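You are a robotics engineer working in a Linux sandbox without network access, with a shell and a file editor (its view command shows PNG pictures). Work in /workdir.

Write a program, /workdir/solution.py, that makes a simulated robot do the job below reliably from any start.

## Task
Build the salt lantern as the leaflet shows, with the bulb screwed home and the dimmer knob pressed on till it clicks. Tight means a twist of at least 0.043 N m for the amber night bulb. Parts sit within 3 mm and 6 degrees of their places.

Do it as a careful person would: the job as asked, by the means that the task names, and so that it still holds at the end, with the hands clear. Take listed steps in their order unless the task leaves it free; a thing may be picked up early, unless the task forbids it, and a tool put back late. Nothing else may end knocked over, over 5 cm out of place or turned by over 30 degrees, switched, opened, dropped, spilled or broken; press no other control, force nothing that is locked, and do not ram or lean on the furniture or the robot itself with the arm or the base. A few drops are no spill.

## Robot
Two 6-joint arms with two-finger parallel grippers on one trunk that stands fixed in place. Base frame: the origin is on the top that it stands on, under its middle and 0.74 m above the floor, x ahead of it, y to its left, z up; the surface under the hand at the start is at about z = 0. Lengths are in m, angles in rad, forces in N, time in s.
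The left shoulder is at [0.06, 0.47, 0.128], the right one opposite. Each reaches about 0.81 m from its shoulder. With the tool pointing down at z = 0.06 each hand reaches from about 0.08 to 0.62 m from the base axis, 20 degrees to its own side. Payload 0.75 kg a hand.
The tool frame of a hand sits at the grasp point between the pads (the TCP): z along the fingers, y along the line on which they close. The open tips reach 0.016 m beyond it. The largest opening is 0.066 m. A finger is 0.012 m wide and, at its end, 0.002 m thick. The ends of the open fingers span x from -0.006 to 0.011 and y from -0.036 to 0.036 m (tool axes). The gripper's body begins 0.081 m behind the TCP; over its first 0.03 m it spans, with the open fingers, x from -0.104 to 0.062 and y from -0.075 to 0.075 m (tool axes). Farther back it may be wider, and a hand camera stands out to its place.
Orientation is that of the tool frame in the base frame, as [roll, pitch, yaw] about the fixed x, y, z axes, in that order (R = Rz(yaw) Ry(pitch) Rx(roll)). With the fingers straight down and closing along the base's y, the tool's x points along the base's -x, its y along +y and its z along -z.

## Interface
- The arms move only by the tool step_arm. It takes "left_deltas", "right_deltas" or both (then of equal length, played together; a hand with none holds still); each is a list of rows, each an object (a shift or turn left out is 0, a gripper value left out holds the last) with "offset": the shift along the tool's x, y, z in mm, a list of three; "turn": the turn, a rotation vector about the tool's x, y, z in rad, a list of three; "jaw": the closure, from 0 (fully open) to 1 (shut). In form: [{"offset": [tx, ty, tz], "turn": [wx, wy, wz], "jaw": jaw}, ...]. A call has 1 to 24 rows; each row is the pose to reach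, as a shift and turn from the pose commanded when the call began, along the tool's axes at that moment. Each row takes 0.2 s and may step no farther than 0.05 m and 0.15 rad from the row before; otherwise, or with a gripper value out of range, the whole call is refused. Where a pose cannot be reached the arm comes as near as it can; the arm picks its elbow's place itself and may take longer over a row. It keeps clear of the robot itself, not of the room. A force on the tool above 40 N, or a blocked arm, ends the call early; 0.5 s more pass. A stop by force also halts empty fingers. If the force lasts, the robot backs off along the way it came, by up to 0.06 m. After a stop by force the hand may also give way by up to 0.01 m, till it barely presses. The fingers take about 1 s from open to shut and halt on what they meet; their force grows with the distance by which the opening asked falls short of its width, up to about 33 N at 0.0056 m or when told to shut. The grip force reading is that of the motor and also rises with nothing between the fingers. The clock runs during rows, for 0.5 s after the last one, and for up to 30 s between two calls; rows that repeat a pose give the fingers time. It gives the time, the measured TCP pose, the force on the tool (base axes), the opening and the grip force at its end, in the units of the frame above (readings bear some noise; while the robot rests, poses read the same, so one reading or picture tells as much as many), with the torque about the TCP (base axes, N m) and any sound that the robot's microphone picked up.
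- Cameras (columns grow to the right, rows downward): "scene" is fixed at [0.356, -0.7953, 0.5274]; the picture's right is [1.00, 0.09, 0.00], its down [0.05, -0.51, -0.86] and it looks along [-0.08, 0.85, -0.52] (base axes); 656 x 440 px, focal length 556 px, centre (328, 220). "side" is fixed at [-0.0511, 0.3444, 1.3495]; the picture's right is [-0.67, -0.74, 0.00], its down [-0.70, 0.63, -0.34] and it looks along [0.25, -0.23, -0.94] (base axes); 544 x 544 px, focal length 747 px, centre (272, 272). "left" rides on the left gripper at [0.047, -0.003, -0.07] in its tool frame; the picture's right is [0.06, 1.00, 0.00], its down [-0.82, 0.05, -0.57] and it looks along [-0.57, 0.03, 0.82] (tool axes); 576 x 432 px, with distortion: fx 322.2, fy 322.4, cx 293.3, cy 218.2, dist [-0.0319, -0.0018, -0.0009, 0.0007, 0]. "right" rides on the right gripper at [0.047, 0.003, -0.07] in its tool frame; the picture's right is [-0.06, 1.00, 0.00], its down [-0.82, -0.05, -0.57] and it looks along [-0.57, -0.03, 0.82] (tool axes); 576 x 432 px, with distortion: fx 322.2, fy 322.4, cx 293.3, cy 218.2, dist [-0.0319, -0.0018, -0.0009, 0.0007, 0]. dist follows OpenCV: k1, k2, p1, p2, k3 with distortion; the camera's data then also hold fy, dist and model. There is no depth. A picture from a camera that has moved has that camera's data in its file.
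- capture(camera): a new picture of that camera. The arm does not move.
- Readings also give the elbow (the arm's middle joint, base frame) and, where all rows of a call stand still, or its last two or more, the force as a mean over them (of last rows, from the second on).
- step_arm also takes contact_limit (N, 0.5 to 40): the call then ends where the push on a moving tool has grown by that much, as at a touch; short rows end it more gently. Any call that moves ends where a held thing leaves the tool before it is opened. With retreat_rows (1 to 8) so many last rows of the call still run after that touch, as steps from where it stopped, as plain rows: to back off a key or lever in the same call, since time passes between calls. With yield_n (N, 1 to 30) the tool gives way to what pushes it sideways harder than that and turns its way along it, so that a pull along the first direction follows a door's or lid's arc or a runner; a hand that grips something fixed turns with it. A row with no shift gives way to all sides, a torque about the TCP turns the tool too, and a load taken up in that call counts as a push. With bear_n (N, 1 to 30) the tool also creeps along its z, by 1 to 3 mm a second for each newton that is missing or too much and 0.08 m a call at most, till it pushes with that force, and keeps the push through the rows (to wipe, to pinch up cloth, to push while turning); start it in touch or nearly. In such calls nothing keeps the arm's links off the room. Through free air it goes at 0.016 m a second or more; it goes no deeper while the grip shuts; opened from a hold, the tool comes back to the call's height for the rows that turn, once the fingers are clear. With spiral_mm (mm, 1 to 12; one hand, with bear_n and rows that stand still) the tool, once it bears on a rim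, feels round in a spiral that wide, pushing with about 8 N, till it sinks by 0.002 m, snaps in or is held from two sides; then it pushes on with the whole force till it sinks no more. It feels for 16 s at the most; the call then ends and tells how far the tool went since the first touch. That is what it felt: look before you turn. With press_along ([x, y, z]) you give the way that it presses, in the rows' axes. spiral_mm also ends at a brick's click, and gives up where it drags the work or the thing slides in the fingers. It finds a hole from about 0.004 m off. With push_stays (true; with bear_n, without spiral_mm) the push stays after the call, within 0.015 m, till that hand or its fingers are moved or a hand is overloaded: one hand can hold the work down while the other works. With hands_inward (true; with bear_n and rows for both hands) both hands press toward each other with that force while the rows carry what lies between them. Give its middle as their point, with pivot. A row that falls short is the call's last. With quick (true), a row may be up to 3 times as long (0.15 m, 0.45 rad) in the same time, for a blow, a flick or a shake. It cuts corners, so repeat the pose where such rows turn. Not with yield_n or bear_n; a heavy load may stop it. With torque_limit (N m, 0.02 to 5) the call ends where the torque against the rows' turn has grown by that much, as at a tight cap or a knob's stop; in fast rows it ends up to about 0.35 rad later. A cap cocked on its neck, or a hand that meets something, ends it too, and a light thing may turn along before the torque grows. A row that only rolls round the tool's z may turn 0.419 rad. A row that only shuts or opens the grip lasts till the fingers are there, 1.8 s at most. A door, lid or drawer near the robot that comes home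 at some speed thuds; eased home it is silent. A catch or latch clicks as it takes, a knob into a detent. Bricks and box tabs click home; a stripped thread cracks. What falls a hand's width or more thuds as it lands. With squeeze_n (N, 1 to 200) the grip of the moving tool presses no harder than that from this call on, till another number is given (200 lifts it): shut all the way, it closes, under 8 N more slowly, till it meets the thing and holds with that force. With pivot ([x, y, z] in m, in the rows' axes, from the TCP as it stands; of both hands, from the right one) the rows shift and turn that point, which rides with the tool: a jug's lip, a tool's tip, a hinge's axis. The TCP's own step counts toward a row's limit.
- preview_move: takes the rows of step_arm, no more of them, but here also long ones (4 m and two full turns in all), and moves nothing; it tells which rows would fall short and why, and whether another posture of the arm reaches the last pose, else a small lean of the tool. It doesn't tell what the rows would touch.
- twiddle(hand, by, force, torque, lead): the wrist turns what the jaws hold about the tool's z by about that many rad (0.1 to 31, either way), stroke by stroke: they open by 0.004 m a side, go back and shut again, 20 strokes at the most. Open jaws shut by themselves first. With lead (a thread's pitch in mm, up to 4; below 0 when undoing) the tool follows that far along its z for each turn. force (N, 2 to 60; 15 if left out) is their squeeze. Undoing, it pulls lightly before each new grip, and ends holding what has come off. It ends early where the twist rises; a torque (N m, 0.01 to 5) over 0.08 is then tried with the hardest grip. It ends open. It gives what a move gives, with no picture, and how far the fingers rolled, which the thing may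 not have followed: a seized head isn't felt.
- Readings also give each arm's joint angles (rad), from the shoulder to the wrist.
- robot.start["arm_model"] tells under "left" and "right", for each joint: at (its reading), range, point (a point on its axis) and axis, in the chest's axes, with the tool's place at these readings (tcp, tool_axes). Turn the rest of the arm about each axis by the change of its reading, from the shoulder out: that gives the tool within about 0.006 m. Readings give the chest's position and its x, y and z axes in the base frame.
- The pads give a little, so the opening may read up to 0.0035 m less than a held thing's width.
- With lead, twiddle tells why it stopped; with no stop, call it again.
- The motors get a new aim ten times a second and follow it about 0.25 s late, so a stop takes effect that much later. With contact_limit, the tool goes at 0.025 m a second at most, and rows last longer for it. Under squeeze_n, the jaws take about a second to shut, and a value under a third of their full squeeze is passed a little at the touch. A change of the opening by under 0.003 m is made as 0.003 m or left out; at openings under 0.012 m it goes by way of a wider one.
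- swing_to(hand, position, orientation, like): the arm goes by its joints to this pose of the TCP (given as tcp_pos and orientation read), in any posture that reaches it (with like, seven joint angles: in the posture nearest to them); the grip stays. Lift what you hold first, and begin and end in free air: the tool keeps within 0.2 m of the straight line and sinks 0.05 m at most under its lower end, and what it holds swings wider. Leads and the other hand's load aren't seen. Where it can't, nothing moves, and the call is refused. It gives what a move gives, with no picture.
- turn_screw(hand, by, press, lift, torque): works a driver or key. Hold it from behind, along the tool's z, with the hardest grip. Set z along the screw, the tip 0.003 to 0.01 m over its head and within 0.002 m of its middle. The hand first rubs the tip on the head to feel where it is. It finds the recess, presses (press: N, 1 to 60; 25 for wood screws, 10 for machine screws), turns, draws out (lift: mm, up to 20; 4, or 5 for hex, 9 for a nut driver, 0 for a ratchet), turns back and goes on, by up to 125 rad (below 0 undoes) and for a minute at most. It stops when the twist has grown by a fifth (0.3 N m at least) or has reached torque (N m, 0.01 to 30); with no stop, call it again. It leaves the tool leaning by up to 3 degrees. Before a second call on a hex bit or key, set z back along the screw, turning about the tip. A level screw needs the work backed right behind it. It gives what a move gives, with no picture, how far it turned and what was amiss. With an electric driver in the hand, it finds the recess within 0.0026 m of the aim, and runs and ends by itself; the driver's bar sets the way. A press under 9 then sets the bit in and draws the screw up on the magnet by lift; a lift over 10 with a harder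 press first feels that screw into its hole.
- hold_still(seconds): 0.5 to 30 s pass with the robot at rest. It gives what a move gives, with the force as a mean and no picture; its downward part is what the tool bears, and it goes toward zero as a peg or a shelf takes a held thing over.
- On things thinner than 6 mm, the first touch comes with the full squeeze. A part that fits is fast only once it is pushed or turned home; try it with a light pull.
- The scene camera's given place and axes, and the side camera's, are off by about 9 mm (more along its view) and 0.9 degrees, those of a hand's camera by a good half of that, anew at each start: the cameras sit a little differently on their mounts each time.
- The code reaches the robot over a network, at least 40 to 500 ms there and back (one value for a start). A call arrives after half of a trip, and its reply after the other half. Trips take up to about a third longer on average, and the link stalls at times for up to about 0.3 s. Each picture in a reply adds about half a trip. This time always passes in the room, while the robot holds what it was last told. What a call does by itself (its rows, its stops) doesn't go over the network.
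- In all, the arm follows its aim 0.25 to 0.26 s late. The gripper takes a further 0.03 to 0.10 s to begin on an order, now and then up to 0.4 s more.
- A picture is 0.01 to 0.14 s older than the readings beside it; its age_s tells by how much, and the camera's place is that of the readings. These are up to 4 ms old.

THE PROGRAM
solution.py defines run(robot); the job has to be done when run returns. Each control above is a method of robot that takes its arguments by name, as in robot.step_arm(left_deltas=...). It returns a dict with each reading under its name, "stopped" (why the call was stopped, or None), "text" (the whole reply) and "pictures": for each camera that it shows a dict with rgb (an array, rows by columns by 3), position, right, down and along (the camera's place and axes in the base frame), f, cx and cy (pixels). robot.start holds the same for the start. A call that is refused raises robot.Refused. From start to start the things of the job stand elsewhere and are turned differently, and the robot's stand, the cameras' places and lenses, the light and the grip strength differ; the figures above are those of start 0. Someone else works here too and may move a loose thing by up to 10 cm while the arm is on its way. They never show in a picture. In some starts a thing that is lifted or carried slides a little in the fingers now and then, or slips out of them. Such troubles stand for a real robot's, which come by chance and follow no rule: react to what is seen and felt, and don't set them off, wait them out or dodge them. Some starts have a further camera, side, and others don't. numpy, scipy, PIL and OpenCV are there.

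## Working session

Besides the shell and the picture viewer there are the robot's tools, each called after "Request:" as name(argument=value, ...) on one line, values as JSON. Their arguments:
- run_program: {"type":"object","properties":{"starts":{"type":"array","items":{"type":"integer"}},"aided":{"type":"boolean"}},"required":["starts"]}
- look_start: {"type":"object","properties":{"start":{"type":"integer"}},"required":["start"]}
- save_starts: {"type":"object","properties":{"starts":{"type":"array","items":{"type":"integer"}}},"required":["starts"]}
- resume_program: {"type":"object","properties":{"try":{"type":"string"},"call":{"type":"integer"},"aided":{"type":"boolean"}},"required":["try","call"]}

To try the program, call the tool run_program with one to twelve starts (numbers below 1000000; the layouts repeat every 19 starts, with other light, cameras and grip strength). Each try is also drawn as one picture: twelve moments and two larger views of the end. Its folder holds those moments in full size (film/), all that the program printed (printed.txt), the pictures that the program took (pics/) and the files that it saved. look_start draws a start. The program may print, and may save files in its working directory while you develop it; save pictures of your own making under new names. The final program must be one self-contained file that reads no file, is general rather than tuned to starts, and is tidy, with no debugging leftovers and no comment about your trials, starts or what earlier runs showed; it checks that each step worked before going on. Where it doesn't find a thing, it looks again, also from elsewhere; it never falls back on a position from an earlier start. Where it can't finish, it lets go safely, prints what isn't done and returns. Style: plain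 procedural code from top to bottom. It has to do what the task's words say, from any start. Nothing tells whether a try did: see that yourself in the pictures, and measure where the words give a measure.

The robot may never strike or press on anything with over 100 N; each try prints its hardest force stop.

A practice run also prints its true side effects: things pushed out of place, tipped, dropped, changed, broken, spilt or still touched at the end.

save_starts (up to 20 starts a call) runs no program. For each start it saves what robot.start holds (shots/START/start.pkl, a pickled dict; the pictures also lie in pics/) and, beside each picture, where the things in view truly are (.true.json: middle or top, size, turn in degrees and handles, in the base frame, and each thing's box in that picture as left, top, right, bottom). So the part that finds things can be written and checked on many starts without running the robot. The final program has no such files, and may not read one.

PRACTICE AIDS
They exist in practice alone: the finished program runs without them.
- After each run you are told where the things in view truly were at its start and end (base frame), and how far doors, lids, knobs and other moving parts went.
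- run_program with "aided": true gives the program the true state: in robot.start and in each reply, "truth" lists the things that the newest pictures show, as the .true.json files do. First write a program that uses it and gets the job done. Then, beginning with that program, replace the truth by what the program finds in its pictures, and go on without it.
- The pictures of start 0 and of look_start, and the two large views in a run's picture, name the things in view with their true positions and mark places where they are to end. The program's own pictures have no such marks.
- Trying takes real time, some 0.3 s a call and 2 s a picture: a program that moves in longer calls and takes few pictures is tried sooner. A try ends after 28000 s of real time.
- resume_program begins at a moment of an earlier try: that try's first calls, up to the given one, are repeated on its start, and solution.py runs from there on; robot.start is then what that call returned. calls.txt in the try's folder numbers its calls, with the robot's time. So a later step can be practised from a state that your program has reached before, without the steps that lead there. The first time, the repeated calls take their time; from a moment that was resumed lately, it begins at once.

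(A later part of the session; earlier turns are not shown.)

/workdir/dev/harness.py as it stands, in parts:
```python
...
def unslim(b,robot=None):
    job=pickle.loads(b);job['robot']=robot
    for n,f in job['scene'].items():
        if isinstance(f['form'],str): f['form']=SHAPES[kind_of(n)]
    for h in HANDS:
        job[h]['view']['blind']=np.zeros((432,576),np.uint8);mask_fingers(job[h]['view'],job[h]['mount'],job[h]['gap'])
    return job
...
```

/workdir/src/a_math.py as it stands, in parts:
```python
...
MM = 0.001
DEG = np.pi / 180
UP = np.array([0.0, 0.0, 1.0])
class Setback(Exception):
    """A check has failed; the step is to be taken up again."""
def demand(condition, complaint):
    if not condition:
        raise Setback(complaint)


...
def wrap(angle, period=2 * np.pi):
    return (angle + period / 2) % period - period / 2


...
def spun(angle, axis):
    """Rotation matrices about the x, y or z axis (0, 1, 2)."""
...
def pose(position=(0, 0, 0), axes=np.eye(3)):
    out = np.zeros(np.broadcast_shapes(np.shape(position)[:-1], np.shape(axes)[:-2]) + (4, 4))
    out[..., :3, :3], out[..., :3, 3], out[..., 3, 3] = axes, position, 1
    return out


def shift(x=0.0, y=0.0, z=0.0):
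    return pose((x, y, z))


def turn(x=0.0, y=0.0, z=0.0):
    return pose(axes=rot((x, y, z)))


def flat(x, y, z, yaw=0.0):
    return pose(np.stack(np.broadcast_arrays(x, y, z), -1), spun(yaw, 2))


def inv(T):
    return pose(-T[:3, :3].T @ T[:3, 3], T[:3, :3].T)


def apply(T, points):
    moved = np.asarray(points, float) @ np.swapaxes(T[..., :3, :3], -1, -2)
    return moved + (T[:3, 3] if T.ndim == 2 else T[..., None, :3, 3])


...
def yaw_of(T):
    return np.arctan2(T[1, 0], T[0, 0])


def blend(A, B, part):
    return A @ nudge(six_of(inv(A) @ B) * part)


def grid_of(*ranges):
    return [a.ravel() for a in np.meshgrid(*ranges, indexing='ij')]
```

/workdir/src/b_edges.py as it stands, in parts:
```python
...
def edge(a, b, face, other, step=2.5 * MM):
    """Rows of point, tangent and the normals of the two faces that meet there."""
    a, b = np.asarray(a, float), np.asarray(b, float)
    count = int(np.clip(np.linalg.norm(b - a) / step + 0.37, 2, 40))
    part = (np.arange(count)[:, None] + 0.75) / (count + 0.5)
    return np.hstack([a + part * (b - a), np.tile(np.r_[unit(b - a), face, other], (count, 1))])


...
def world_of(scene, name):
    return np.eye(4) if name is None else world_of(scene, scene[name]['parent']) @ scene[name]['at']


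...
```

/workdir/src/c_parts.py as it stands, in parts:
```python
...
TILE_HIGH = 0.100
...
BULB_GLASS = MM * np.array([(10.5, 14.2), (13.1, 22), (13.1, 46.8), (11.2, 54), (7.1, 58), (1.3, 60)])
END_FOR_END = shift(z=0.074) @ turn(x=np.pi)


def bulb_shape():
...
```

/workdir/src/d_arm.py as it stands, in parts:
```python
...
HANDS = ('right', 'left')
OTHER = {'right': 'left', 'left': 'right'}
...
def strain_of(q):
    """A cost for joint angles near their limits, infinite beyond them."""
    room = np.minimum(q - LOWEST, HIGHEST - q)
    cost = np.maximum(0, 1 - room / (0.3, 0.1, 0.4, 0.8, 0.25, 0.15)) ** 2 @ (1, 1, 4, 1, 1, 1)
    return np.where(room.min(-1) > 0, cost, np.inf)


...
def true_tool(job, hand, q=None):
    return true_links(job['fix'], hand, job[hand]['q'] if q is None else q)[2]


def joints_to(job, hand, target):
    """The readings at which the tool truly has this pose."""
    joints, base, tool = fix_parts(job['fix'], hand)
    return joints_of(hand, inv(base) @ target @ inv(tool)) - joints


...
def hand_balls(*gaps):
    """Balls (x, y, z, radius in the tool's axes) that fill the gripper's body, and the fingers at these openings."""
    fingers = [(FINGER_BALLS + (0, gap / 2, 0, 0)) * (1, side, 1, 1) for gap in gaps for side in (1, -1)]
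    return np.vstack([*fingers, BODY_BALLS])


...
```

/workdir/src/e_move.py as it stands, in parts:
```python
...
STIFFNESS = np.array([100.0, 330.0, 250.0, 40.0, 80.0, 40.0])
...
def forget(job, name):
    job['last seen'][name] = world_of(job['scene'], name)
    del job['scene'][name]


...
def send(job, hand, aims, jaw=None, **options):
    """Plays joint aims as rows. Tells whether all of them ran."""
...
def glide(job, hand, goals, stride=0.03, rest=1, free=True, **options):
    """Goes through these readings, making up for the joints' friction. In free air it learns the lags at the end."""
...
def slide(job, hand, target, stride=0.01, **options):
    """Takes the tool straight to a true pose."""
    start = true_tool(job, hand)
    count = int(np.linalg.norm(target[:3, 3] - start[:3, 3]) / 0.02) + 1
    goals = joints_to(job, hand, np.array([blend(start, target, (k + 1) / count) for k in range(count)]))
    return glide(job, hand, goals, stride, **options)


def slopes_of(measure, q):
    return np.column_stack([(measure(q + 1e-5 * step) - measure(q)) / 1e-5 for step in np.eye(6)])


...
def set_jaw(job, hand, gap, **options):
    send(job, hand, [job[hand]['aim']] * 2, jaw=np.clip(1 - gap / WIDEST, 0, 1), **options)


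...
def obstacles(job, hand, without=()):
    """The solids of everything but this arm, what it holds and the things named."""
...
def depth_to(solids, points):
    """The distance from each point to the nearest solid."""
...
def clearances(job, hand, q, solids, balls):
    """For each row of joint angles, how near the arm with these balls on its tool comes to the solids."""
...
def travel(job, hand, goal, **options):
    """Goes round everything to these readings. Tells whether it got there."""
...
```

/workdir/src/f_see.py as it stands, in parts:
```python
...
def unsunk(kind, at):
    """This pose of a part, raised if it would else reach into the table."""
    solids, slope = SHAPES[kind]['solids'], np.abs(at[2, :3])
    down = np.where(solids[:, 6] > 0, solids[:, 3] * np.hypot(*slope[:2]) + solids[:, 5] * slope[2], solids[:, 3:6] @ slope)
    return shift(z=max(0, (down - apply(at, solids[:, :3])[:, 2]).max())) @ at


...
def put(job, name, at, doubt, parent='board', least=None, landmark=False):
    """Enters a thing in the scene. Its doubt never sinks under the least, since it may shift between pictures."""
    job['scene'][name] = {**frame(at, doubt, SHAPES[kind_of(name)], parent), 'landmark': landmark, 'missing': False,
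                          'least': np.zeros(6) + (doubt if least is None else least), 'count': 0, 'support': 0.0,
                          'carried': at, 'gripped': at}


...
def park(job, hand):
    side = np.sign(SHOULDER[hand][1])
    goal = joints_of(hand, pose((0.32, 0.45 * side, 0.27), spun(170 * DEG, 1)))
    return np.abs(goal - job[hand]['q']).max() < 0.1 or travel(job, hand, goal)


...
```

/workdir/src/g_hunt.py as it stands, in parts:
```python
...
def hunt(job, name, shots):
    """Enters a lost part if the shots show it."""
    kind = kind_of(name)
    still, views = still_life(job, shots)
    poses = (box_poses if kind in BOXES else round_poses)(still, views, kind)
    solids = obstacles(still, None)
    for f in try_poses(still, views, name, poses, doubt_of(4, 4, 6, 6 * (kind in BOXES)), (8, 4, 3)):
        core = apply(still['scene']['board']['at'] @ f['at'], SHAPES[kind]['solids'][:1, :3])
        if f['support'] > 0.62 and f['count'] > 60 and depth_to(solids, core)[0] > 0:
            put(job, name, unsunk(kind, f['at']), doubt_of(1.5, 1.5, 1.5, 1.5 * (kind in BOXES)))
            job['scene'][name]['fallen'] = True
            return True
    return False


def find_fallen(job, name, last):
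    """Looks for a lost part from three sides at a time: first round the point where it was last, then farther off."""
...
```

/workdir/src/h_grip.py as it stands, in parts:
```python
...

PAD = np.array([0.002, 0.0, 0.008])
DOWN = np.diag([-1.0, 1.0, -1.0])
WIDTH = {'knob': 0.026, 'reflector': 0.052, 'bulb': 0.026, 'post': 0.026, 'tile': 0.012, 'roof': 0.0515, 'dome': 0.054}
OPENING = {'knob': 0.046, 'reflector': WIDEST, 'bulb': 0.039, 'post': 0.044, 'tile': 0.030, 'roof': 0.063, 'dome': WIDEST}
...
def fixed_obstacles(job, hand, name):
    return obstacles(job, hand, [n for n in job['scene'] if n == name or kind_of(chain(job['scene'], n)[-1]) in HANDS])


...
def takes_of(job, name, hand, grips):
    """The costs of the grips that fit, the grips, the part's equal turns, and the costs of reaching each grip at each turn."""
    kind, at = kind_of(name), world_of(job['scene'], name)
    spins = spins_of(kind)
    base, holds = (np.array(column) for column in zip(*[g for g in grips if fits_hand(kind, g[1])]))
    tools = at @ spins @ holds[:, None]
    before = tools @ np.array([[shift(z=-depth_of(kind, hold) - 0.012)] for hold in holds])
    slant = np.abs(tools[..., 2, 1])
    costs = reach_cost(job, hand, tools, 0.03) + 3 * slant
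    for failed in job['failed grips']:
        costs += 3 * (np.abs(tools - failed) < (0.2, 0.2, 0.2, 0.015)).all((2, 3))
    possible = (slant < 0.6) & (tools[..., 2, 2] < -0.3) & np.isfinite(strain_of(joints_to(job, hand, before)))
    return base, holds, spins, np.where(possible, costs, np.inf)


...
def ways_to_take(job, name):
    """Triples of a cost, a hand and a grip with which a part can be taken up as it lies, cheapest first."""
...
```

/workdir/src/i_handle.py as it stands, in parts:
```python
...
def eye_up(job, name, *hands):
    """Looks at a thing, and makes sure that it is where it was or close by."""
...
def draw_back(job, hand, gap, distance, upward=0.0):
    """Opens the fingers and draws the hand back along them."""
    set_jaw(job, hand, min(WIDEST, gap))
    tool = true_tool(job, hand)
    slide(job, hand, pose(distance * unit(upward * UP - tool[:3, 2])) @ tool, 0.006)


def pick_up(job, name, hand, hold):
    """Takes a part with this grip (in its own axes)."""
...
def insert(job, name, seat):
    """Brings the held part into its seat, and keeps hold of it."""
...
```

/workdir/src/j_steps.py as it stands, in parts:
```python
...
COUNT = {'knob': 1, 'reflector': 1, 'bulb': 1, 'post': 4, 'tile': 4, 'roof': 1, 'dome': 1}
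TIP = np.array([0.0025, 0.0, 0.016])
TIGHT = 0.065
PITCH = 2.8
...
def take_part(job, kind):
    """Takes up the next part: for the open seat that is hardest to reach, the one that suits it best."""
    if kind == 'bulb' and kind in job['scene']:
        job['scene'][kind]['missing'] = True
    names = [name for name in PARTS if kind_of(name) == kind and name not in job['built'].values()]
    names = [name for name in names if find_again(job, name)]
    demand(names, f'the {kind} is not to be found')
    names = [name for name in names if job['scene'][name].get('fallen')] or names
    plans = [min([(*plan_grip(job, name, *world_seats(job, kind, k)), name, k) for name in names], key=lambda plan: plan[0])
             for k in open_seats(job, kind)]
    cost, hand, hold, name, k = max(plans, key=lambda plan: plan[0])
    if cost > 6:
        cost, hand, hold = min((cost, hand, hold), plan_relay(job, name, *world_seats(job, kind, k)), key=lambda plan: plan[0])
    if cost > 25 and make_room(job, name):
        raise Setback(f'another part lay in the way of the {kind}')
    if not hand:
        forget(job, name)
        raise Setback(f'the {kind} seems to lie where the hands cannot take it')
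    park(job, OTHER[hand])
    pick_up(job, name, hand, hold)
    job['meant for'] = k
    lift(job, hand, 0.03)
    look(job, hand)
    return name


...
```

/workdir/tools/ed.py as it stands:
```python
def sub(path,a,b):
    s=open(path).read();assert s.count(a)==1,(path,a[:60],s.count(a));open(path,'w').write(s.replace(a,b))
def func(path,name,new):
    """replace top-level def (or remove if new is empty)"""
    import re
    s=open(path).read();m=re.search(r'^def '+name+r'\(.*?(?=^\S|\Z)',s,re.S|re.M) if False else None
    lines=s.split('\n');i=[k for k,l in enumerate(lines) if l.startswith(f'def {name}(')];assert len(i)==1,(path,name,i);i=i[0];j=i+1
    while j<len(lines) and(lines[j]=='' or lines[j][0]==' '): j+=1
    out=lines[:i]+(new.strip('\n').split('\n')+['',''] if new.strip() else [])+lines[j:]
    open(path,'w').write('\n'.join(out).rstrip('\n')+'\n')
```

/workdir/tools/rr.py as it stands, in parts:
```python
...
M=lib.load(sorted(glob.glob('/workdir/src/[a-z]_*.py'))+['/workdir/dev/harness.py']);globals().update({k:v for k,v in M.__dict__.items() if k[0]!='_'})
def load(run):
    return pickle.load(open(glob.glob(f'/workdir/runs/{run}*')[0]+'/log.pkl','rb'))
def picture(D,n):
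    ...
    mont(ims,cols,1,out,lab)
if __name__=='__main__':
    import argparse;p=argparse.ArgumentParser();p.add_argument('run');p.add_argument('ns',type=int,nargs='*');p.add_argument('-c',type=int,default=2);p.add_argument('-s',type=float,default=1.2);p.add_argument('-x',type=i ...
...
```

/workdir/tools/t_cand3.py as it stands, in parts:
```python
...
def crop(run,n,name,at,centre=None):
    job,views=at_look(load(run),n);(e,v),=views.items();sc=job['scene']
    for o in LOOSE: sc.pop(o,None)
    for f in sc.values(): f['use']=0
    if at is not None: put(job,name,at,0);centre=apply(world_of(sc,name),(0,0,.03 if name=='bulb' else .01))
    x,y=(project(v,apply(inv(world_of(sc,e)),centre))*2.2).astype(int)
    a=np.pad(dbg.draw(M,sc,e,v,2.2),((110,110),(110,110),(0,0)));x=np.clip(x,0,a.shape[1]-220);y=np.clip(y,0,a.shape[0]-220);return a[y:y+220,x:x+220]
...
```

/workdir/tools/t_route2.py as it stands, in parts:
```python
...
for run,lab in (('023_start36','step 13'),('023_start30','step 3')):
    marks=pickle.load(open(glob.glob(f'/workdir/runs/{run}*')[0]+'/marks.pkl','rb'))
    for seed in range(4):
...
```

```bash
cd /workdir && grep "DROP\|truth\|SETB" runs/026*/log.txt | cut -c1-220; python3 -c "
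from PIL import Image
im=Image.open('runs/026_start20/film.png');im.crop((0,600,1280,1000)).save('v/a.png')"
```

```text
[342] DROP tile 2 [372.4 121.5 236. ]
[344]    truth [([0.281, 0.225, 0.056], -90.0, 0), ([0.331, 0.225, 0.056], -90.0, 0), ([0.417, 0.09, 0.051], -8.0, 90), ([0.431, 0.225, 0.056], -90.0, 0)]
[357] DROP tile 3 [338.   62.2 233. ]
[359]    truth [([0.281, 0.225, 0.056], -90.0, 0), ([0.331, 0.225, 0.056], -90.0, 0), ([0.458, 0.123, 0.02], -139.0, 100), ([0.472, 0.004, 0.012], -168.0, 90)]
[372] DROP tile 0 [264.7 245.1 232.3]
[374]    truth [([0.235, 0.335, 0.051], 172.0, 90), ([0.331, 0.225, 0.056], -90.0, 0), ([0.458, 0.122, 0.02], -139.0, 100), ([0.472, 0.004, 0.012], -168.0, 90)]
[388] DROP tile 1 [279.8  61.1 286.4]
[390]    truth [([0.235, 0.335, 0.051], 175.0, 90), ([0.101, 0.137, 0.006], -153.0, 90), ([0.458, 0.122, 0.02], -139.0, 100), ([0.472, 0.004, 0.012], -168.0, 90)]
```

View /workdir/v/a.png

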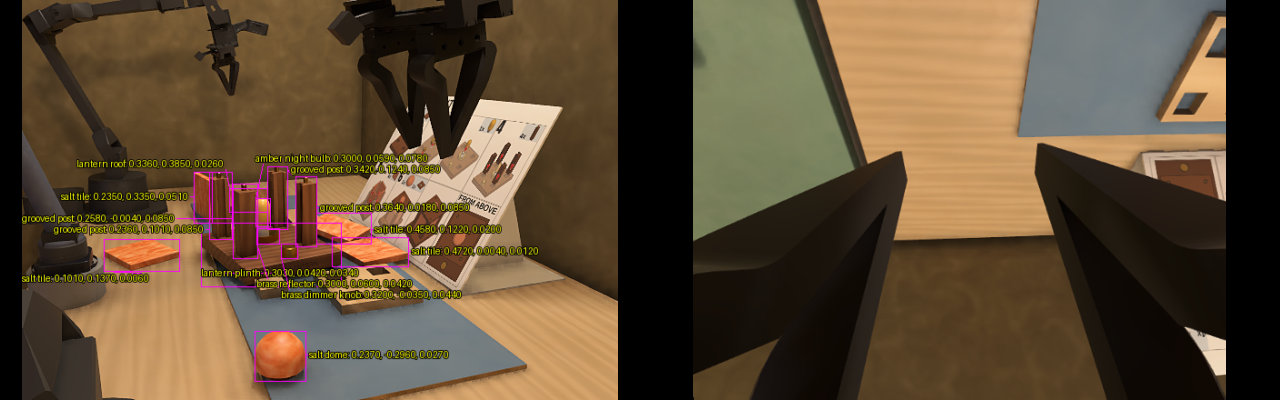

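```bash
cd /workdir && cat src/a_math.py | sed -n 1,92p; grep -n "^TABLE\|^LOOSE\|^RESTS" -A2 src/*.py | head -14; grep -n "def level_at" -A8 src/g_find.py; grep -n "def is_lost" -A8 src/g_find.py
```

```text
import numpy as np
import cv2
from scipy.spatial.transform import Rotation

MM = 0.001
DEG = np.pi / 180
UP = np.array([0.0, 0.0, 1.0])


class Setback(Exception):
    """A check has failed; the step is to be taken up again."""


def demand(condition, complaint):
    if not condition:
        raise Setback(complaint)


# ---------------------------------------------------------------- poses (4 x 4 matrices)

def unit(v):
    v = np.asarray(v, float)
    return v / (np.linalg.norm(v, axis=-1, keepdims=True) + 1e-12)


def wrap(angle, period=2 * np.pi):
    return (angle + period / 2) % period - period / 2


def rot(vector):
    return cv2.Rodrigues(np.asarray(vector, float))[0]


def rotvec(matrix):
    return Rotation.from_matrix(matrix).as_rotvec()


def spun(angle, axis):
    """Rotation matrices about the x, y or z axis (0, 1, 2)."""
    out = np.zeros(np.shape(angle) + (3, 3))
    i, j = (axis + 1) % 3, (axis + 2) % 3
    out[..., axis, axis] = 1
    out[..., i, i] = out[..., j, j] = np.cos(angle)
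    out[..., j, i], out[..., i, j] = np.sin(angle), -np.sin(angle)
    return out


def pose(position=(0, 0, 0), axes=np.eye(3)):
    out = np.zeros(np.broadcast_shapes(np.shape(position)[:-1], np.shape(axes)[:-2]) + (4, 4))
    out[..., :3, :3], out[..., :3, 3], out[..., 3, 3] = axes, position, 1
    return out


def shift(x=0.0, y=0.0, z=0.0):
    return pose((x, y, z))


def turn(x=0.0, y=0.0, z=0.0):
    return pose(axes=rot((x, y, z)))


def flat(x, y, z, yaw=0.0):
    return pose(np.stack(np.broadcast_arrays(x, y, z), -1), spun(yaw, 2))


def inv(T):
    return pose(-T[:3, :3].T @ T[:3, 3], T[:3, :3].T)


def apply(T, points):
    moved = np.asarray(points, float) @ np.swapaxes(T[..., :3, :3], -1, -2)
    return moved + (T[:3, 3] if T.ndim == 2 else T[..., None, :3, 3])


def nudge(six):
    return pose(six[:3], rot(six[3:]))


def six_of(T):
    return np.r_[T[:3, 3], rotvec(T[:3, :3])]


def yaw_of(T):
    return np.arctan2(T[1, 0], T[0, 0])


def blend(A, B, part):
    return A @ nudge(six_of(inv(A) @ B) * part)


def grid_of(*ranges):
    return [a.ravel() for a in np.meshgrid(*ranges, indexing='ij')]
src/g_find.py:3:LOOSE = ('dome', 'reflector', 'bulb', 'knob')
src/g_find.py-4-LYING = shift(-0.030, 0, 0.013) @ turn(y=np.pi / 2)
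src/g_find.py:5:RESTS = {'knob': [shift(), shift(z=0.016) @ turn(x=np.pi), shift(-0.008, 0, 0.0129) @ turn(y=np.pi / 2)],
src/g_find.py-6-         'reflector': [shift(), shift(z=0.012) @ turn(x=np.pi)], 'bulb': [LYING], 'dome': [shift()],
src/g_find.py-7-         'post': [shift()] + [shift(-0.060, 0, 0.013) @ turn(y=np.pi / 2) @ turn(z=k * np.pi / 2) for k in range(4)],
--
src/g_find.py:9:TABLE = (-0.02, 0.66, -0.58, 0.45)
src/g_find.py-10-
src/g_find.py-11-
39:def level_at(job, point):
40-    """The height of what lies under a point, and how far the point is inside the mat's edge."""
41-    scene = job['scene']
42-    if 'plinth' in scene:
43-        x, y, _ = apply(inv(world_of(scene, 'plinth')), point)
44-        if abs(x) < 0.082 and abs(y + 0.018) < 0.1:
45-            return MAT_TOP + PLINTH_HIGH, 1.0
46-    x, y, _ = apply(inv(scene['board']['at']), point)
47-    inside = min(0.140 - abs(x), 0.420 - abs(y))
125:def is_lost(job, name):
126-    return not is_known(job, name) and name not in job['built'].values() and name != held_part(job)
127-
128-
129-def look_over(job, hand, spots, avoid):
130-    """Looks down on the spots from a new place and enters the lost things that it finds."""
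131-    if not go_to_look(job, hand, spots, (0.36, 0.31, 0.41), np.array([78, 66, 55]) * DEG, avoid=avoid):
132-        return
133-    view = look(job, hand)[hand + ' eye']
```

```bash
cd /workdir && cat > src/i_raise.py <<'E'
# ---------------------------------------------------------------- raising a tile that lies flat
# The jaws cannot span it. It is shoved against a side of the mat or of a rack, tipped up there with one finger, let
# sink back on to the other and gripped. An edge's axes: origin in its middle, x across the tile, z up out of its face.

TILE_EDGES = ((pose((0, 0, TILE_HIGH), [(0, 0, 1), (0, 1, 0), (-1, 0, 0)]), TILE_HIGH),
              (pose((0, 0.045, TILE_HIGH / 2), [(0, 0, 1), (-1, 0, 0), (0, -1, 0)]), 0.090))
SHOVING_GAP, TIPPING_GAP, CATCHING_GAP = 0.050, 0.022, 0.038
TIPPING_PUSH = 10


def edges_of(at):
    """For each edge of a lying tile: its pose, the way across the tile, and the tile's pose in its axes."""
    at = at @ turn(z=np.pi * (at[2, 0] < 0))
    return [(each @ side, across, inv(side)) for each in (at, at @ TILE_OVER) for side, across in TILE_EDGES]


def levelled(side):
    return flat(*side[:3, 3], yaw_of(side))


def poke(gap, roll, lean):
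    """The tool's pose, in an edge's level axes, with the foremost side of its fingertips on the edge."""
    axes = DOWN @ spun(roll, 2)
    return pose(axes=spun(-lean, 1) @ axes) @ pose(-TIP - axes[0] * (0.005, gap / 2 + 0.002, 0))


def coming_in(side, hold):
    return [levelled(side) @ shift(-0.008, 0, z) @ hold for z in (0.04, 0.015, 0)]


def tipping(side, across, roll):
    """An edge's poses while the tile is tipped up about the opposite one, and the tool's; the last are the grip's."""
    pivot = levelled(side @ shift(across))
    sides = [pivot @ turn(y=angle) @ shift(-across) for angle in (*np.linspace(np.arcsin(-side[2, 0]), 75 * DEG, 9), 72 * DEG)]
    tools = [levelled(each) @ poke(TIPPING_GAP, roll, lean) for each, lean in zip(sides, np.linspace(12, 57, 9) * DEG)]
    return sides, tools + [sides[-1] @ pose((0.024, 0, 0), spun(-np.pi / 2, 1) @ DOWN @ spun(roll, 2)) @ pose(-PAD)]


def way_cost(job, hand, tools, gap, solids):
    """The strain of going through these tool poses; infinite if the hand would come too near the solids."""
    q, balls = joints_to(job, hand, np.array(tools)), hand_balls(gap)
    balls[:, 3] += np.clip(0.08 * (TIP[2] - balls[:, 2]), 0, 0.008)
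    is_smooth = np.isfinite(strain_of(q).max()) and np.abs(np.diff(q, axis=0)).max() < 1.2
    return strain_of(q).max() if is_smooth and clearances(job, hand, q, solids, balls).min() > 0 else np.inf


def plan_tipping(job, side, across, solids):
    """The cost, hand and roll for tipping a tile up by this edge."""
    return min((way_cost(job, hand, coming_in(side, poke(TIPPING_GAP, roll, 12 * DEG)) + tipping(side, across, roll)[1],
                         TIPPING_GAP, solids), hand, roll) for hand in HANDS for roll in (np.pi / 2, -np.pi / 2))


def plan_shove(job, side, goal, solids):
    """The cost, hand, roll and lean for shoving an edge to the goal with both fingertips."""
    options = []
    for roll, lean in zip(*grid_of((0, np.pi), np.array([-15, 5, 25, 45]) * DEG)):
        hold = poke(SHOVING_GAP, roll, lean)
        tools = coming_in(side, hold) + [levelled(blend(side, goal, part)) @ hold for part in np.linspace(0, 1, 6)]
        options += [(way_cost(job, hand, tools, SHOVING_GAP, solids) + abs(lean - 0.3) + 0.1 * roll, hand, roll, lean) for hand in HANDS]
    cost, *way = min(options)
    return cost + 2 + 15 * np.linalg.norm((goal - side)[:3, 3]), *way


def runs_of(side, across, solids):
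    """How far five points of the opposite edge can go level before they meet one of the solids."""
    steps = np.arange(0, 0.24, 0.002)
    points = apply(side, [(across, y * MM, -0.003) for y in (-48, -24, 0, 24, 48)])
    points = points[:, None] + np.outer(steps, levelled(side)[:3, 0])
    met = depth_to(solids, points.reshape(-1, 3)).reshape(5, -1) < 0.0005
    return np.where(met.any(1), steps[met.argmax(1)], np.inf)


def berth_of(job, side, across, solids):
    """Where an edge is when the tile has been squared to the board and shoved against one of its sides; or None."""
    middle = pose(apply(side, (across / 2, 0, 0)))
    side = middle @ turn(z=wrap(yaw_of(job['scene']['board']['at']) - yaw_of(side), np.pi / 2)) @ inv(middle) @ side
    runs = runs_of(side, across, obstacles(job, None, [name for name in job['scene'] if name != 'board']))[1:4]
    if runs.max() < min(1, runs_of(side, across, solids).min() + 0.005):
        return pose(runs[1] * levelled(side)[:3, 0]) @ side
    return None


def is_berthed(side, berth):
    return berth is not None and np.linalg.norm((berth - side)[:3, 3]) < 0.009 and berth[:3, 0] @ side[:3, 0] > np.cos(7 * DEG)


def plan_raising(job, name):
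    """The cost of bringing a tile to where it can be tipped up, with two shoves at most; the number of the edge to push
    first, and its goal."""
    at, solids = world_of(job['scene'], name), fixed_obstacles(job, None, name)

    def finish(side, across):
        berth = berth_of(job, side, across, solids)
        cost = np.inf if berth is None else plan_tipping(job, berth, across, solids)[0]
        return cost + (plan_shove(job, side, berth, solids)[0] if np.isfinite(cost) and not is_berthed(side, berth) else 0), berth

    plans = [(*finish(side, across), k) for k, (side, across, _) in enumerate(edges_of(at))]
    for k, (side, across, _) in enumerate(edges_of(at)):
        for distance in np.arange(0.02, min(0.2, runs_of(side, across, solids).min() - 0.004), 0.02):
            move = pose(distance * levelled(side)[:3, 0])
            cost = plan_shove(job, side, move @ side, solids)[0]
            if cost > min(plan[0] for plan in plans) or not np.isfinite(cost) or (move @ at @ shift(z=0.05))[0, 3] < 0.07:
                break
            rim = apply(move @ at, np.column_stack(grid_of([0.0], np.linspace(-0.045, 0.045, 7), np.linspace(0, TILE_HIGH, 7))))
            sunk = shift(z=min(0, 0.007 - depth_to(solids, rim).min())) @ move @ at
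            rest = min(40 + 10 * job['dice'].random(), *[finish(*each[:2])[0] for each in edges_of(sunk)])
            plans.append((cost + rest, move @ side, k))
    cost, goal, k = min(plans, key=lambda plan: plan[0])
    return cost, k, goal


def come_to_edge(job, name, k, hand, gap, hold):
    """Brings the fingertips down beside an edge of a lying tile, and gives what edges_of tells of it."""
    def way():
        return joints_to(job, hand, np.array(coming_in(edges_of(world_of(job['scene'], name))[k][0], hold)))

    park(job, OTHER[hand])
    set_jaw(job, hand, gap)
    demand(travel(job, hand, way()[0]), 'there is no way to the tile')
    for step in (1, 2):
        eye_up(job, name, hand)
        demand(glide(job, hand, way()[step:step + 1], 0.003, contact_limit=20), 'the fingers do not get beside the tile')
    return edges_of(world_of(job['scene'], name))[k]


def shove(job, name, k, goal):
    scene = job['scene']
    _, hand, roll, lean = plan_shove(job, edges_of(world_of(scene, name))[k][0], goal, fixed_obstacles(job, None, name))
    hold = poke(SHOVING_GAP, roll, lean)
    side, _, tile = come_to_edge(job, name, k, hand, SHOVING_GAP, hold)
    tools = np.array([levelled(blend(side, goal @ shift(0.002), part)) @ hold for part in np.linspace(0, 1, 8)])
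    glide(job, hand, joints_to(job, hand, tools), 0.004, free=False, contact_limit=20)
    forget(job, name)
    job['last seen'][name] = goal @ tile @ shift(z=TILE_HIGH / 2)
    slide(job, hand, pose(0.04 * UP - 0.012 * goal[:3, 0]) @ true_tool(job, hand), 0.006)


def tip_up(job, name, k):
    """Tips a berthed tile up, pushing it along itself all the while, and takes it."""
    solids = fixed_obstacles(job, None, name)
    side, across, _ = edges_of(world_of(job['scene'], name))[k]
    _, hand, roll = plan_tipping(job, berth_of(job, side, across, solids), across, solids)
    side, across, tile = come_to_edge(job, name, k, hand, TIPPING_GAP, poke(TIPPING_GAP, roll, 12 * DEG))
    berth = berth_of(job, side, across, solids)
    demand(is_berthed(side, berth), 'the tile does not lie against the board')
    sides, tools = tipping(berth, across, roll)
    goals = joints_to(job, hand, np.array(tools))
    pressed = [q + TIPPING_PUSH * each[:3, 0] @ slopes_of(lambda q: apply(true_tool(job, hand, q), TIP), q) / STIFFNESS
               for q, each in zip(goals[:-1], sides)]
    forget(job, name)
    if glide(job, hand, [goals[0], *pressed, goals[-2]], 0.004, free=False):
        set_jaw(job, hand, CATCHING_GAP)
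        slide(job, hand, tools[-1], 0.004, free=False)
        set_jaw(job, hand, 0.0, squeeze_n=200)
        send(job, hand, [job[hand]['aim']] * 3)
    if abs(job[hand]['gap'] + 0.0015 - WIDTH['tile']) > 0.004:
        draw_back(job, hand, CATCHING_GAP, 0.04, 1.0)
        raise Setback('the tile did not tip up')
    put(job, name, inv(tools[-1]) @ sides[-1] @ tile, 0.0, hand)
    job['scene'][name]['width'] = job[hand]['gap']
    return hand


def raise_tile(job, name):
    """Takes up a tile that lies too flat for the jaws; gives the hand that holds it."""
    for _ in range(6):
        cost, k, goal = plan_raising(job, name)
        if not np.isfinite(cost):
            break
        if is_berthed(edges_of(world_of(job['scene'], name))[k][0], goal):
            return tip_up(job, name, k)
        shove(job, name, k, goal)
        demand(find_fallen(job, name, job['last seen'][name][:3, 3]), 'the tile is not to be found')
        demand(not ways_to_take(job, name), 'the tile lies otherwise than expected')
    forget(job, name)
    raise Setback('the tile seems to lie where the hands cannot take it')
E
python3 - <<'E'
import sys;sys.path.insert(0,'tools')
from ed import *
sub('src/c_parts.py',"END_FOR_END = shift(z=0.074) @ turn(x=np.pi)\n","END_FOR_END = shift(z=0.074) @ turn(x=np.pi)\nTILE_OVER = shift(z=TILE_HIGH) @ turn(x=np.pi)\n")
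sub('src/j_steps.py',"TIP = np.array([0.0025, 0.0, 0.016])\n","")
sub('src/h_grip.py',"PAD = np.array([0.002, 0.0, 0.008])\n","PAD = np.array([0.002, 0.0, 0.008])\nTIP = np.array([0.0025, 0.0, 0.016])\n")
sub('src/h_grip.py',"possible = (slant < 0.6) & (tools[..., 2, 2] < -0.3) & np.isfinite(strain_of(joints_to(job, hand, before)))",
 "possible = (slant < (0.75 if kind == 'tile' else 0.6)) & (tools[..., 2, 2] < -0.3)\n    possible &= np.isfinite(strain_of(joints_to(job, hand, before)))")
sub('src/g_hunt.py',"""            put(job, name, unsunk(kind, f['at']), doubt_of""","""            at = f['at'] @ TILE_OVER if kind == 'tile' and f['at'][2, 2] < 0 else f['at']
            put(job, name, unsunk(kind, at), doubt_of""")
sub('src/j_steps.py',"""    if not hand:
        forget(job, name)
        raise Setback(f'the {kind} seems to lie where the hands cannot take it')
    park(job, OTHER[hand])
    pick_up(job, name, hand, hold)
""","""    if hand:
        park(job, OTHER[hand])
        pick_up(job, name, hand, hold)
    elif kind == 'tile' and abs(world_of(job['scene'], name)[2, 0]) > 0.5:
        hand = raise_tile(job, name)
    else:
        forget(job, name)
        raise Setback(f'the {kind} seems to lie where the hands cannot take it')
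""")
E
cat > tools/t_raise.py <<'E'
from rr import *
import time
def marks_of(run): return pickle.load(open(glob.glob(f'/workdir/runs/{run}*')[0]+'/marks.pkl','rb'))
def tell(job,name):
    t=time.time();cost,k,goal=M.plan_raising(job,name);side=edges_of(world_of(job['scene'],name))[k][0]
    print(f'{time.time()-t:.1f}s cost {cost:.1f}',k,(side[:3,3]*1e3).round(),round(yaw_of(side)/DEG),'->',goal is not None and ((goal[:3,3]*1e3).round(),round(yaw_of(goal)/DEG)),is_berthed(side,goal))
    return cost,k,goal
if __name__=='__main__':
    job=unslim(marks_of('025')['found'][1]);tell(job,'tile 0')
    B=inv(job['scene']['board']['at'])
    for x,y,z,yaw in ((.101,.137,.006,-153),(.472,.004,.012,-168),(.13,.3,.006,10),(.15,0,.006,30),(.53,.2,.006,20),(.38,-.25,.012,30)):
        put(job,'tile 0',B@flat(x,y,z,yaw*DEG)@turn(y=np.pi/2)@shift(z=-.05),0.001);print(x,y,end=' ');tell(job,'tile 0')
E
python3 tools/t_raise.py
```

```text
0.3s cost 44.4 1 [191. 213.   9.] 84 -> (array([195., 253.,   9.]), 84) False
0.101 0.137 0.7s cost 44.3 3 [121.  97.   6.] 117 -> (array([103., 133.,   6.]), 117) False
0.472 0.004 0.0s cost inf 0 [423.  -6.  12.] 12 -> False False
0.13 0.3 0.3s cost 44.9 0 [179. 309.   6.] -170 -> (array([160., 305.,   6.]), -170) False
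0.15 0 0.7s cost 45.4 1 [173. -39.   6.] 120 -> (array([132.,  30.,   6.]), 120) False
0.53 0.2 0.0s cost inf 0 [577. 217.   6.] -160 -> (array([580., 200.,   6.]), -180) False
0.38 -0.25 0.1s cost 46.6 0 [ 423. -225.   12.] -150 -> (array([ 406., -235.,   12.]), -150) False
```

```bash
cd /workdir && ls && wc -l src/*.py && cat src/i_raise.py
```

```text
dev
pics
runs
shots
solution.py
src
start0
tools
v
    92 src/a_math.py
   376 src/b_edges.py
   116 src/c_parts.py
   162 src/d_arm.py
   285 src/e_move.py
   362 src/f_see.py
   208 src/g_find.py
   146 src/g_hunt.py
   272 src/h_grip.py
   306 src/i_handle.py
   176 src/i_raise.py
   247 src/j_steps.py
  2748 total
# ---------------------------------------------------------------- raising a tile that lies flat
# The jaws cannot span it. It is shoved against a side of the mat or of a rack, tipped up there with one finger, let
# sink back on to the other and gripped. An edge's axes: origin in its middle, x across the tile, z up out of its face.

TILE_EDGES = ((pose((0, 0, TILE_HIGH), [(0, 0, 1), (0, 1, 0), (-1, 0, 0)]), TILE_HIGH),
              (pose((0, 0.045, TILE_HIGH / 2), [(0, 0, 1), (-1, 0, 0), (0, -1, 0)]), 0.090))
SHOVING_GAP, TIPPING_GAP, CATCHING_GAP = 0.050, 0.022, 0.038
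TIPPING_PUSH = 10


def edges_of(at):
    """For each edge of a lying tile: its pose, the way across the tile, and the tile's pose in its axes."""
    at = at @ turn(z=np.pi * (at[2, 0] < 0))
    return [(each @ side, across, inv(side)) for each in (at, at @ TILE_OVER) for side, across in TILE_EDGES]


def levelled(side):
    return flat(*side[:3, 3], yaw_of(side))


def poke(gap, roll, lean):
    """The tool's pose, in an edge's level axes, with the foremost side of its fingertips on the edge."""
    axes = DOWN @ spun(roll, 2)
    return pose(axes=spun(-lean, 1) @ axes) @ pose(-TIP - axes[0] * (0.005, gap / 2 + 0.002, 0))


def coming_in(side, hold):
    return [levelled(side) @ shift(-0.008, 0, z) @ hold for z in (0.04, 0.015, 0)]


def tipping(side, across, roll):
    """An edge's poses while the tile is tipped up about the opposite one, and the tool's; the last are the grip's."""
    pivot = levelled(side @ shift(across))
    sides = [pivot @ turn(y=angle) @ shift(-across) for angle in (*np.linspace(np.arcsin(-side[2, 0]), 75 * DEG, 9), 72 * DEG)]
    tools = [levelled(each) @ poke(TIPPING_GAP, roll, lean) for each, lean in zip(sides, np.linspace(12, 57, 9) * DEG)]
    return sides, tools + [sides[-1] @ pose((0.024, 0, 0), spun(-np.pi / 2, 1) @ DOWN @ spun(roll, 2)) @ pose(-PAD)]


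def way_cost(job, hand, tools, gap, solids):
    """The strain of going through these tool poses; infinite if the hand would come too near the solids."""
    q, balls = joints_to(job, hand, np.array(tools)), hand_balls(gap)
    balls[:, 3] += np.clip(0.08 * (TIP[2] - balls[:, 2]), 0, 0.008)
    is_smooth = np.isfinite(strain_of(q).max()) and np.abs(np.diff(q, axis=0)).max() < 1.2
    return strain_of(q).max() if is_smooth and clearances(job, hand, q, solids, balls).min() > 0 else np.inf


def plan_tipping(job, side, across, solids):
    """The cost, hand and roll for tipping a tile up by this edge."""
    return min((way_cost(job, hand, coming_in(side, poke(TIPPING_GAP, roll, 12 * DEG)) + tipping(side, across, roll)[1],
                         TIPPING_GAP, solids), hand, roll) for hand in HANDS for roll in (np.pi / 2, -np.pi / 2))


def plan_shove(job, side, goal, solids):
    """The cost, hand, roll and lean for shoving an edge to the goal with both fingertips."""
    options = []
    for roll, lean in zip(*grid_of((0, np.pi), np.array([-15, 5, 25, 45]) * DEG)):
        hold = poke(SHOVING_GAP, roll, lean)
        tools = coming_in(side, hold) + [levelled(blend(side, goal, part)) @ hold for part in np.linspace(0, 1, 6)]
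        options += [(way_cost(job, hand, tools, SHOVING_GAP, solids) + abs(lean - 0.3) + 0.1 * roll, hand, roll, lean) for hand in HANDS]
    cost, *way = min(options)
    return cost + 2 + 15 * np.linalg.norm((goal - side)[:3, 3]), *way


def runs_of(side, across, solids):
    """How far five points of the opposite edge can go level before they meet one of the solids."""
    steps = np.arange(0, 0.24, 0.002)
    points = apply(side, [(across, y * MM, -0.003) for y in (-48, -24, 0, 24, 48)])
    points = points[:, None] + np.outer(steps, levelled(side)[:3, 0])
    met = depth_to(solids, points.reshape(-1, 3)).reshape(5, -1) < 0.0005
    return np.where(met.any(1), steps[met.argmax(1)], np.inf)


def berth_of(job, side, across, solids):
    """Where an edge is when the tile has been squared to the board and shoved against one of its sides; or None."""
    middle = pose(apply(side, (across / 2, 0, 0)))
    side = middle @ turn(z=wrap(yaw_of(job['scene']['board']['at']) - yaw_of(side), np.pi / 2)) @ inv(middle) @ side
    runs = runs_of(side, across, obstacles(job, None, [name for name in job['scene'] if name != 'board']))[1:4]
    if runs.max() < min(1, runs_of(side, across, solids).min() + 0.005):
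        return pose(runs[1] * levelled(side)[:3, 0]) @ side
    return None


def is_berthed(side, berth):
    return berth is not None and np.linalg.norm((berth - side)[:3, 3]) < 0.009 and berth[:3, 0] @ side[:3, 0] > np.cos(7 * DEG)


def plan_raising(job, name):
    """The cost of bringing a tile to where it can be tipped up, with two shoves at most; the number of the edge to push
    first, and its goal."""
    at, solids = world_of(job['scene'], name), fixed_obstacles(job, None, name)

    def finish(side, across):
        berth = berth_of(job, side, across, solids)
        cost = np.inf if berth is None else plan_tipping(job, berth, across, solids)[0]
        return cost + (plan_shove(job, side, berth, solids)[0] if np.isfinite(cost) and not is_berthed(side, berth) else 0), berth

    plans = [(*finish(side, across), k) for k, (side, across, _) in enumerate(edges_of(at))]
    for k, (side, across, _) in enumerate(edges_of(at)):
        for distance in np.arange(0.02, min(0.2, runs_of(side, across, solids).min() - 0.004), 0.02):
            move = pose(distance * levelled(side)[:3, 0])
            cost = plan_shove(job, side, move @ side, solids)[0]
            if cost > min(plan[0] for plan in plans) or not np.isfinite(cost) or (move @ at @ shift(z=0.05))[0, 3] < 0.07:
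                break
            rim = apply(move @ at, np.column_stack(grid_of([0.0], np.linspace(-0.045, 0.045, 7), np.linspace(0, TILE_HIGH, 7))))
            sunk = shift(z=min(0, 0.007 - depth_to(solids, rim).min())) @ move @ at
            rest = min(40 + 10 * job['dice'].random(), *[finish(*each[:2])[0] for each in edges_of(sunk)])
            plans.append((cost + rest, move @ side, k))
    cost, goal, k = min(plans, key=lambda plan: plan[0])
    return cost, k, goal


def come_to_edge(job, name, k, hand, gap, hold):
    """Brings the fingertips down beside an edge of a lying tile, and gives what edges_of tells of it."""
    def way():
        return joints_to(job, hand, np.array(coming_in(edges_of(world_of(job['scene'], name))[k][0], hold)))

    park(job, OTHER[hand])
    set_jaw(job, hand, gap)
    demand(travel(job, hand, way()[0]), 'there is no way to the tile')
    for step in (1, 2):
        eye_up(job, name, hand)
        demand(glide(job, hand, way()[step:step + 1], 0.003, contact_limit=20), 'the fingers do not get beside the tile')
    return edges_of(world_of(job['scene'], name))[k]


def shove(job, name, k, goal):
    scene = job['scene']
    _, hand, roll, lean = plan_shove(job, edges_of(world_of(scene, name))[k][0], goal, fixed_obstacles(job, None, name))
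    hold = poke(SHOVING_GAP, roll, lean)
    side, _, tile = come_to_edge(job, name, k, hand, SHOVING_GAP, hold)
    tools = np.array([levelled(blend(side, goal @ shift(0.002), part)) @ hold for part in np.linspace(0, 1, 8)])
    glide(job, hand, joints_to(job, hand, tools), 0.004, free=False, contact_limit=20)
    forget(job, name)
    job['last seen'][name] = goal @ tile @ shift(z=TILE_HIGH / 2)
    slide(job, hand, pose(0.04 * UP - 0.012 * goal[:3, 0]) @ true_tool(job, hand), 0.006)


def tip_up(job, name, k):
    """Tips a berthed tile up, pushing it along itself all the while, and takes it."""
    solids = fixed_obstacles(job, None, name)
    side, across, _ = edges_of(world_of(job['scene'], name))[k]
    _, hand, roll = plan_tipping(job, berth_of(job, side, across, solids), across, solids)
    side, across, tile = come_to_edge(job, name, k, hand, TIPPING_GAP, poke(TIPPING_GAP, roll, 12 * DEG))
    berth = berth_of(job, side, across, solids)
    demand(is_berthed(side, berth), 'the tile does not lie against the board')
    sides, tools = tipping(berth, across, roll)
    goals = joints_to(job, hand, np.array(tools))
    pressed = [q + TIPPING_PUSH * each[:3, 0] @ slopes_of(lambda q: apply(true_tool(job, hand, q), TIP), q) / STIFFNESS
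               for q, each in zip(goals[:-1], sides)]
    forget(job, name)
    if glide(job, hand, [goals[0], *pressed, goals[-2]], 0.004, free=False):
        set_jaw(job, hand, CATCHING_GAP)
        slide(job, hand, tools[-1], 0.004, free=False)
        set_jaw(job, hand, 0.0, squeeze_n=200)
        send(job, hand, [job[hand]['aim']] * 3)
    if abs(job[hand]['gap'] + 0.0015 - WIDTH['tile']) > 0.004:
        draw_back(job, hand, CATCHING_GAP, 0.04, 1.0)
        raise Setback('the tile did not tip up')
    put(job, name, inv(tools[-1]) @ sides[-1] @ tile, 0.0, hand)
    job['scene'][name]['width'] = job[hand]['gap']
    return hand


def raise_tile(job, name):
    """Takes up a tile that lies too flat for the jaws; gives the hand that holds it."""
    for _ in range(6):
        cost, k, goal = plan_raising(job, name)
        if not np.isfinite(cost):
            break
        if is_berthed(edges_of(world_of(job['scene'], name))[k][0], goal):
            return tip_up(job, name, k)
        shove(job, name, k, goal)
        demand(find_fallen(job, name, job['last seen'][name][:3, 3]), 'the tile is not to be found')
        demand(not ways_to_take(job, name), 'the tile lies otherwise than expected')
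    forget(job, name)
    raise Setback('the tile seems to lie where the hands cannot take it')
```

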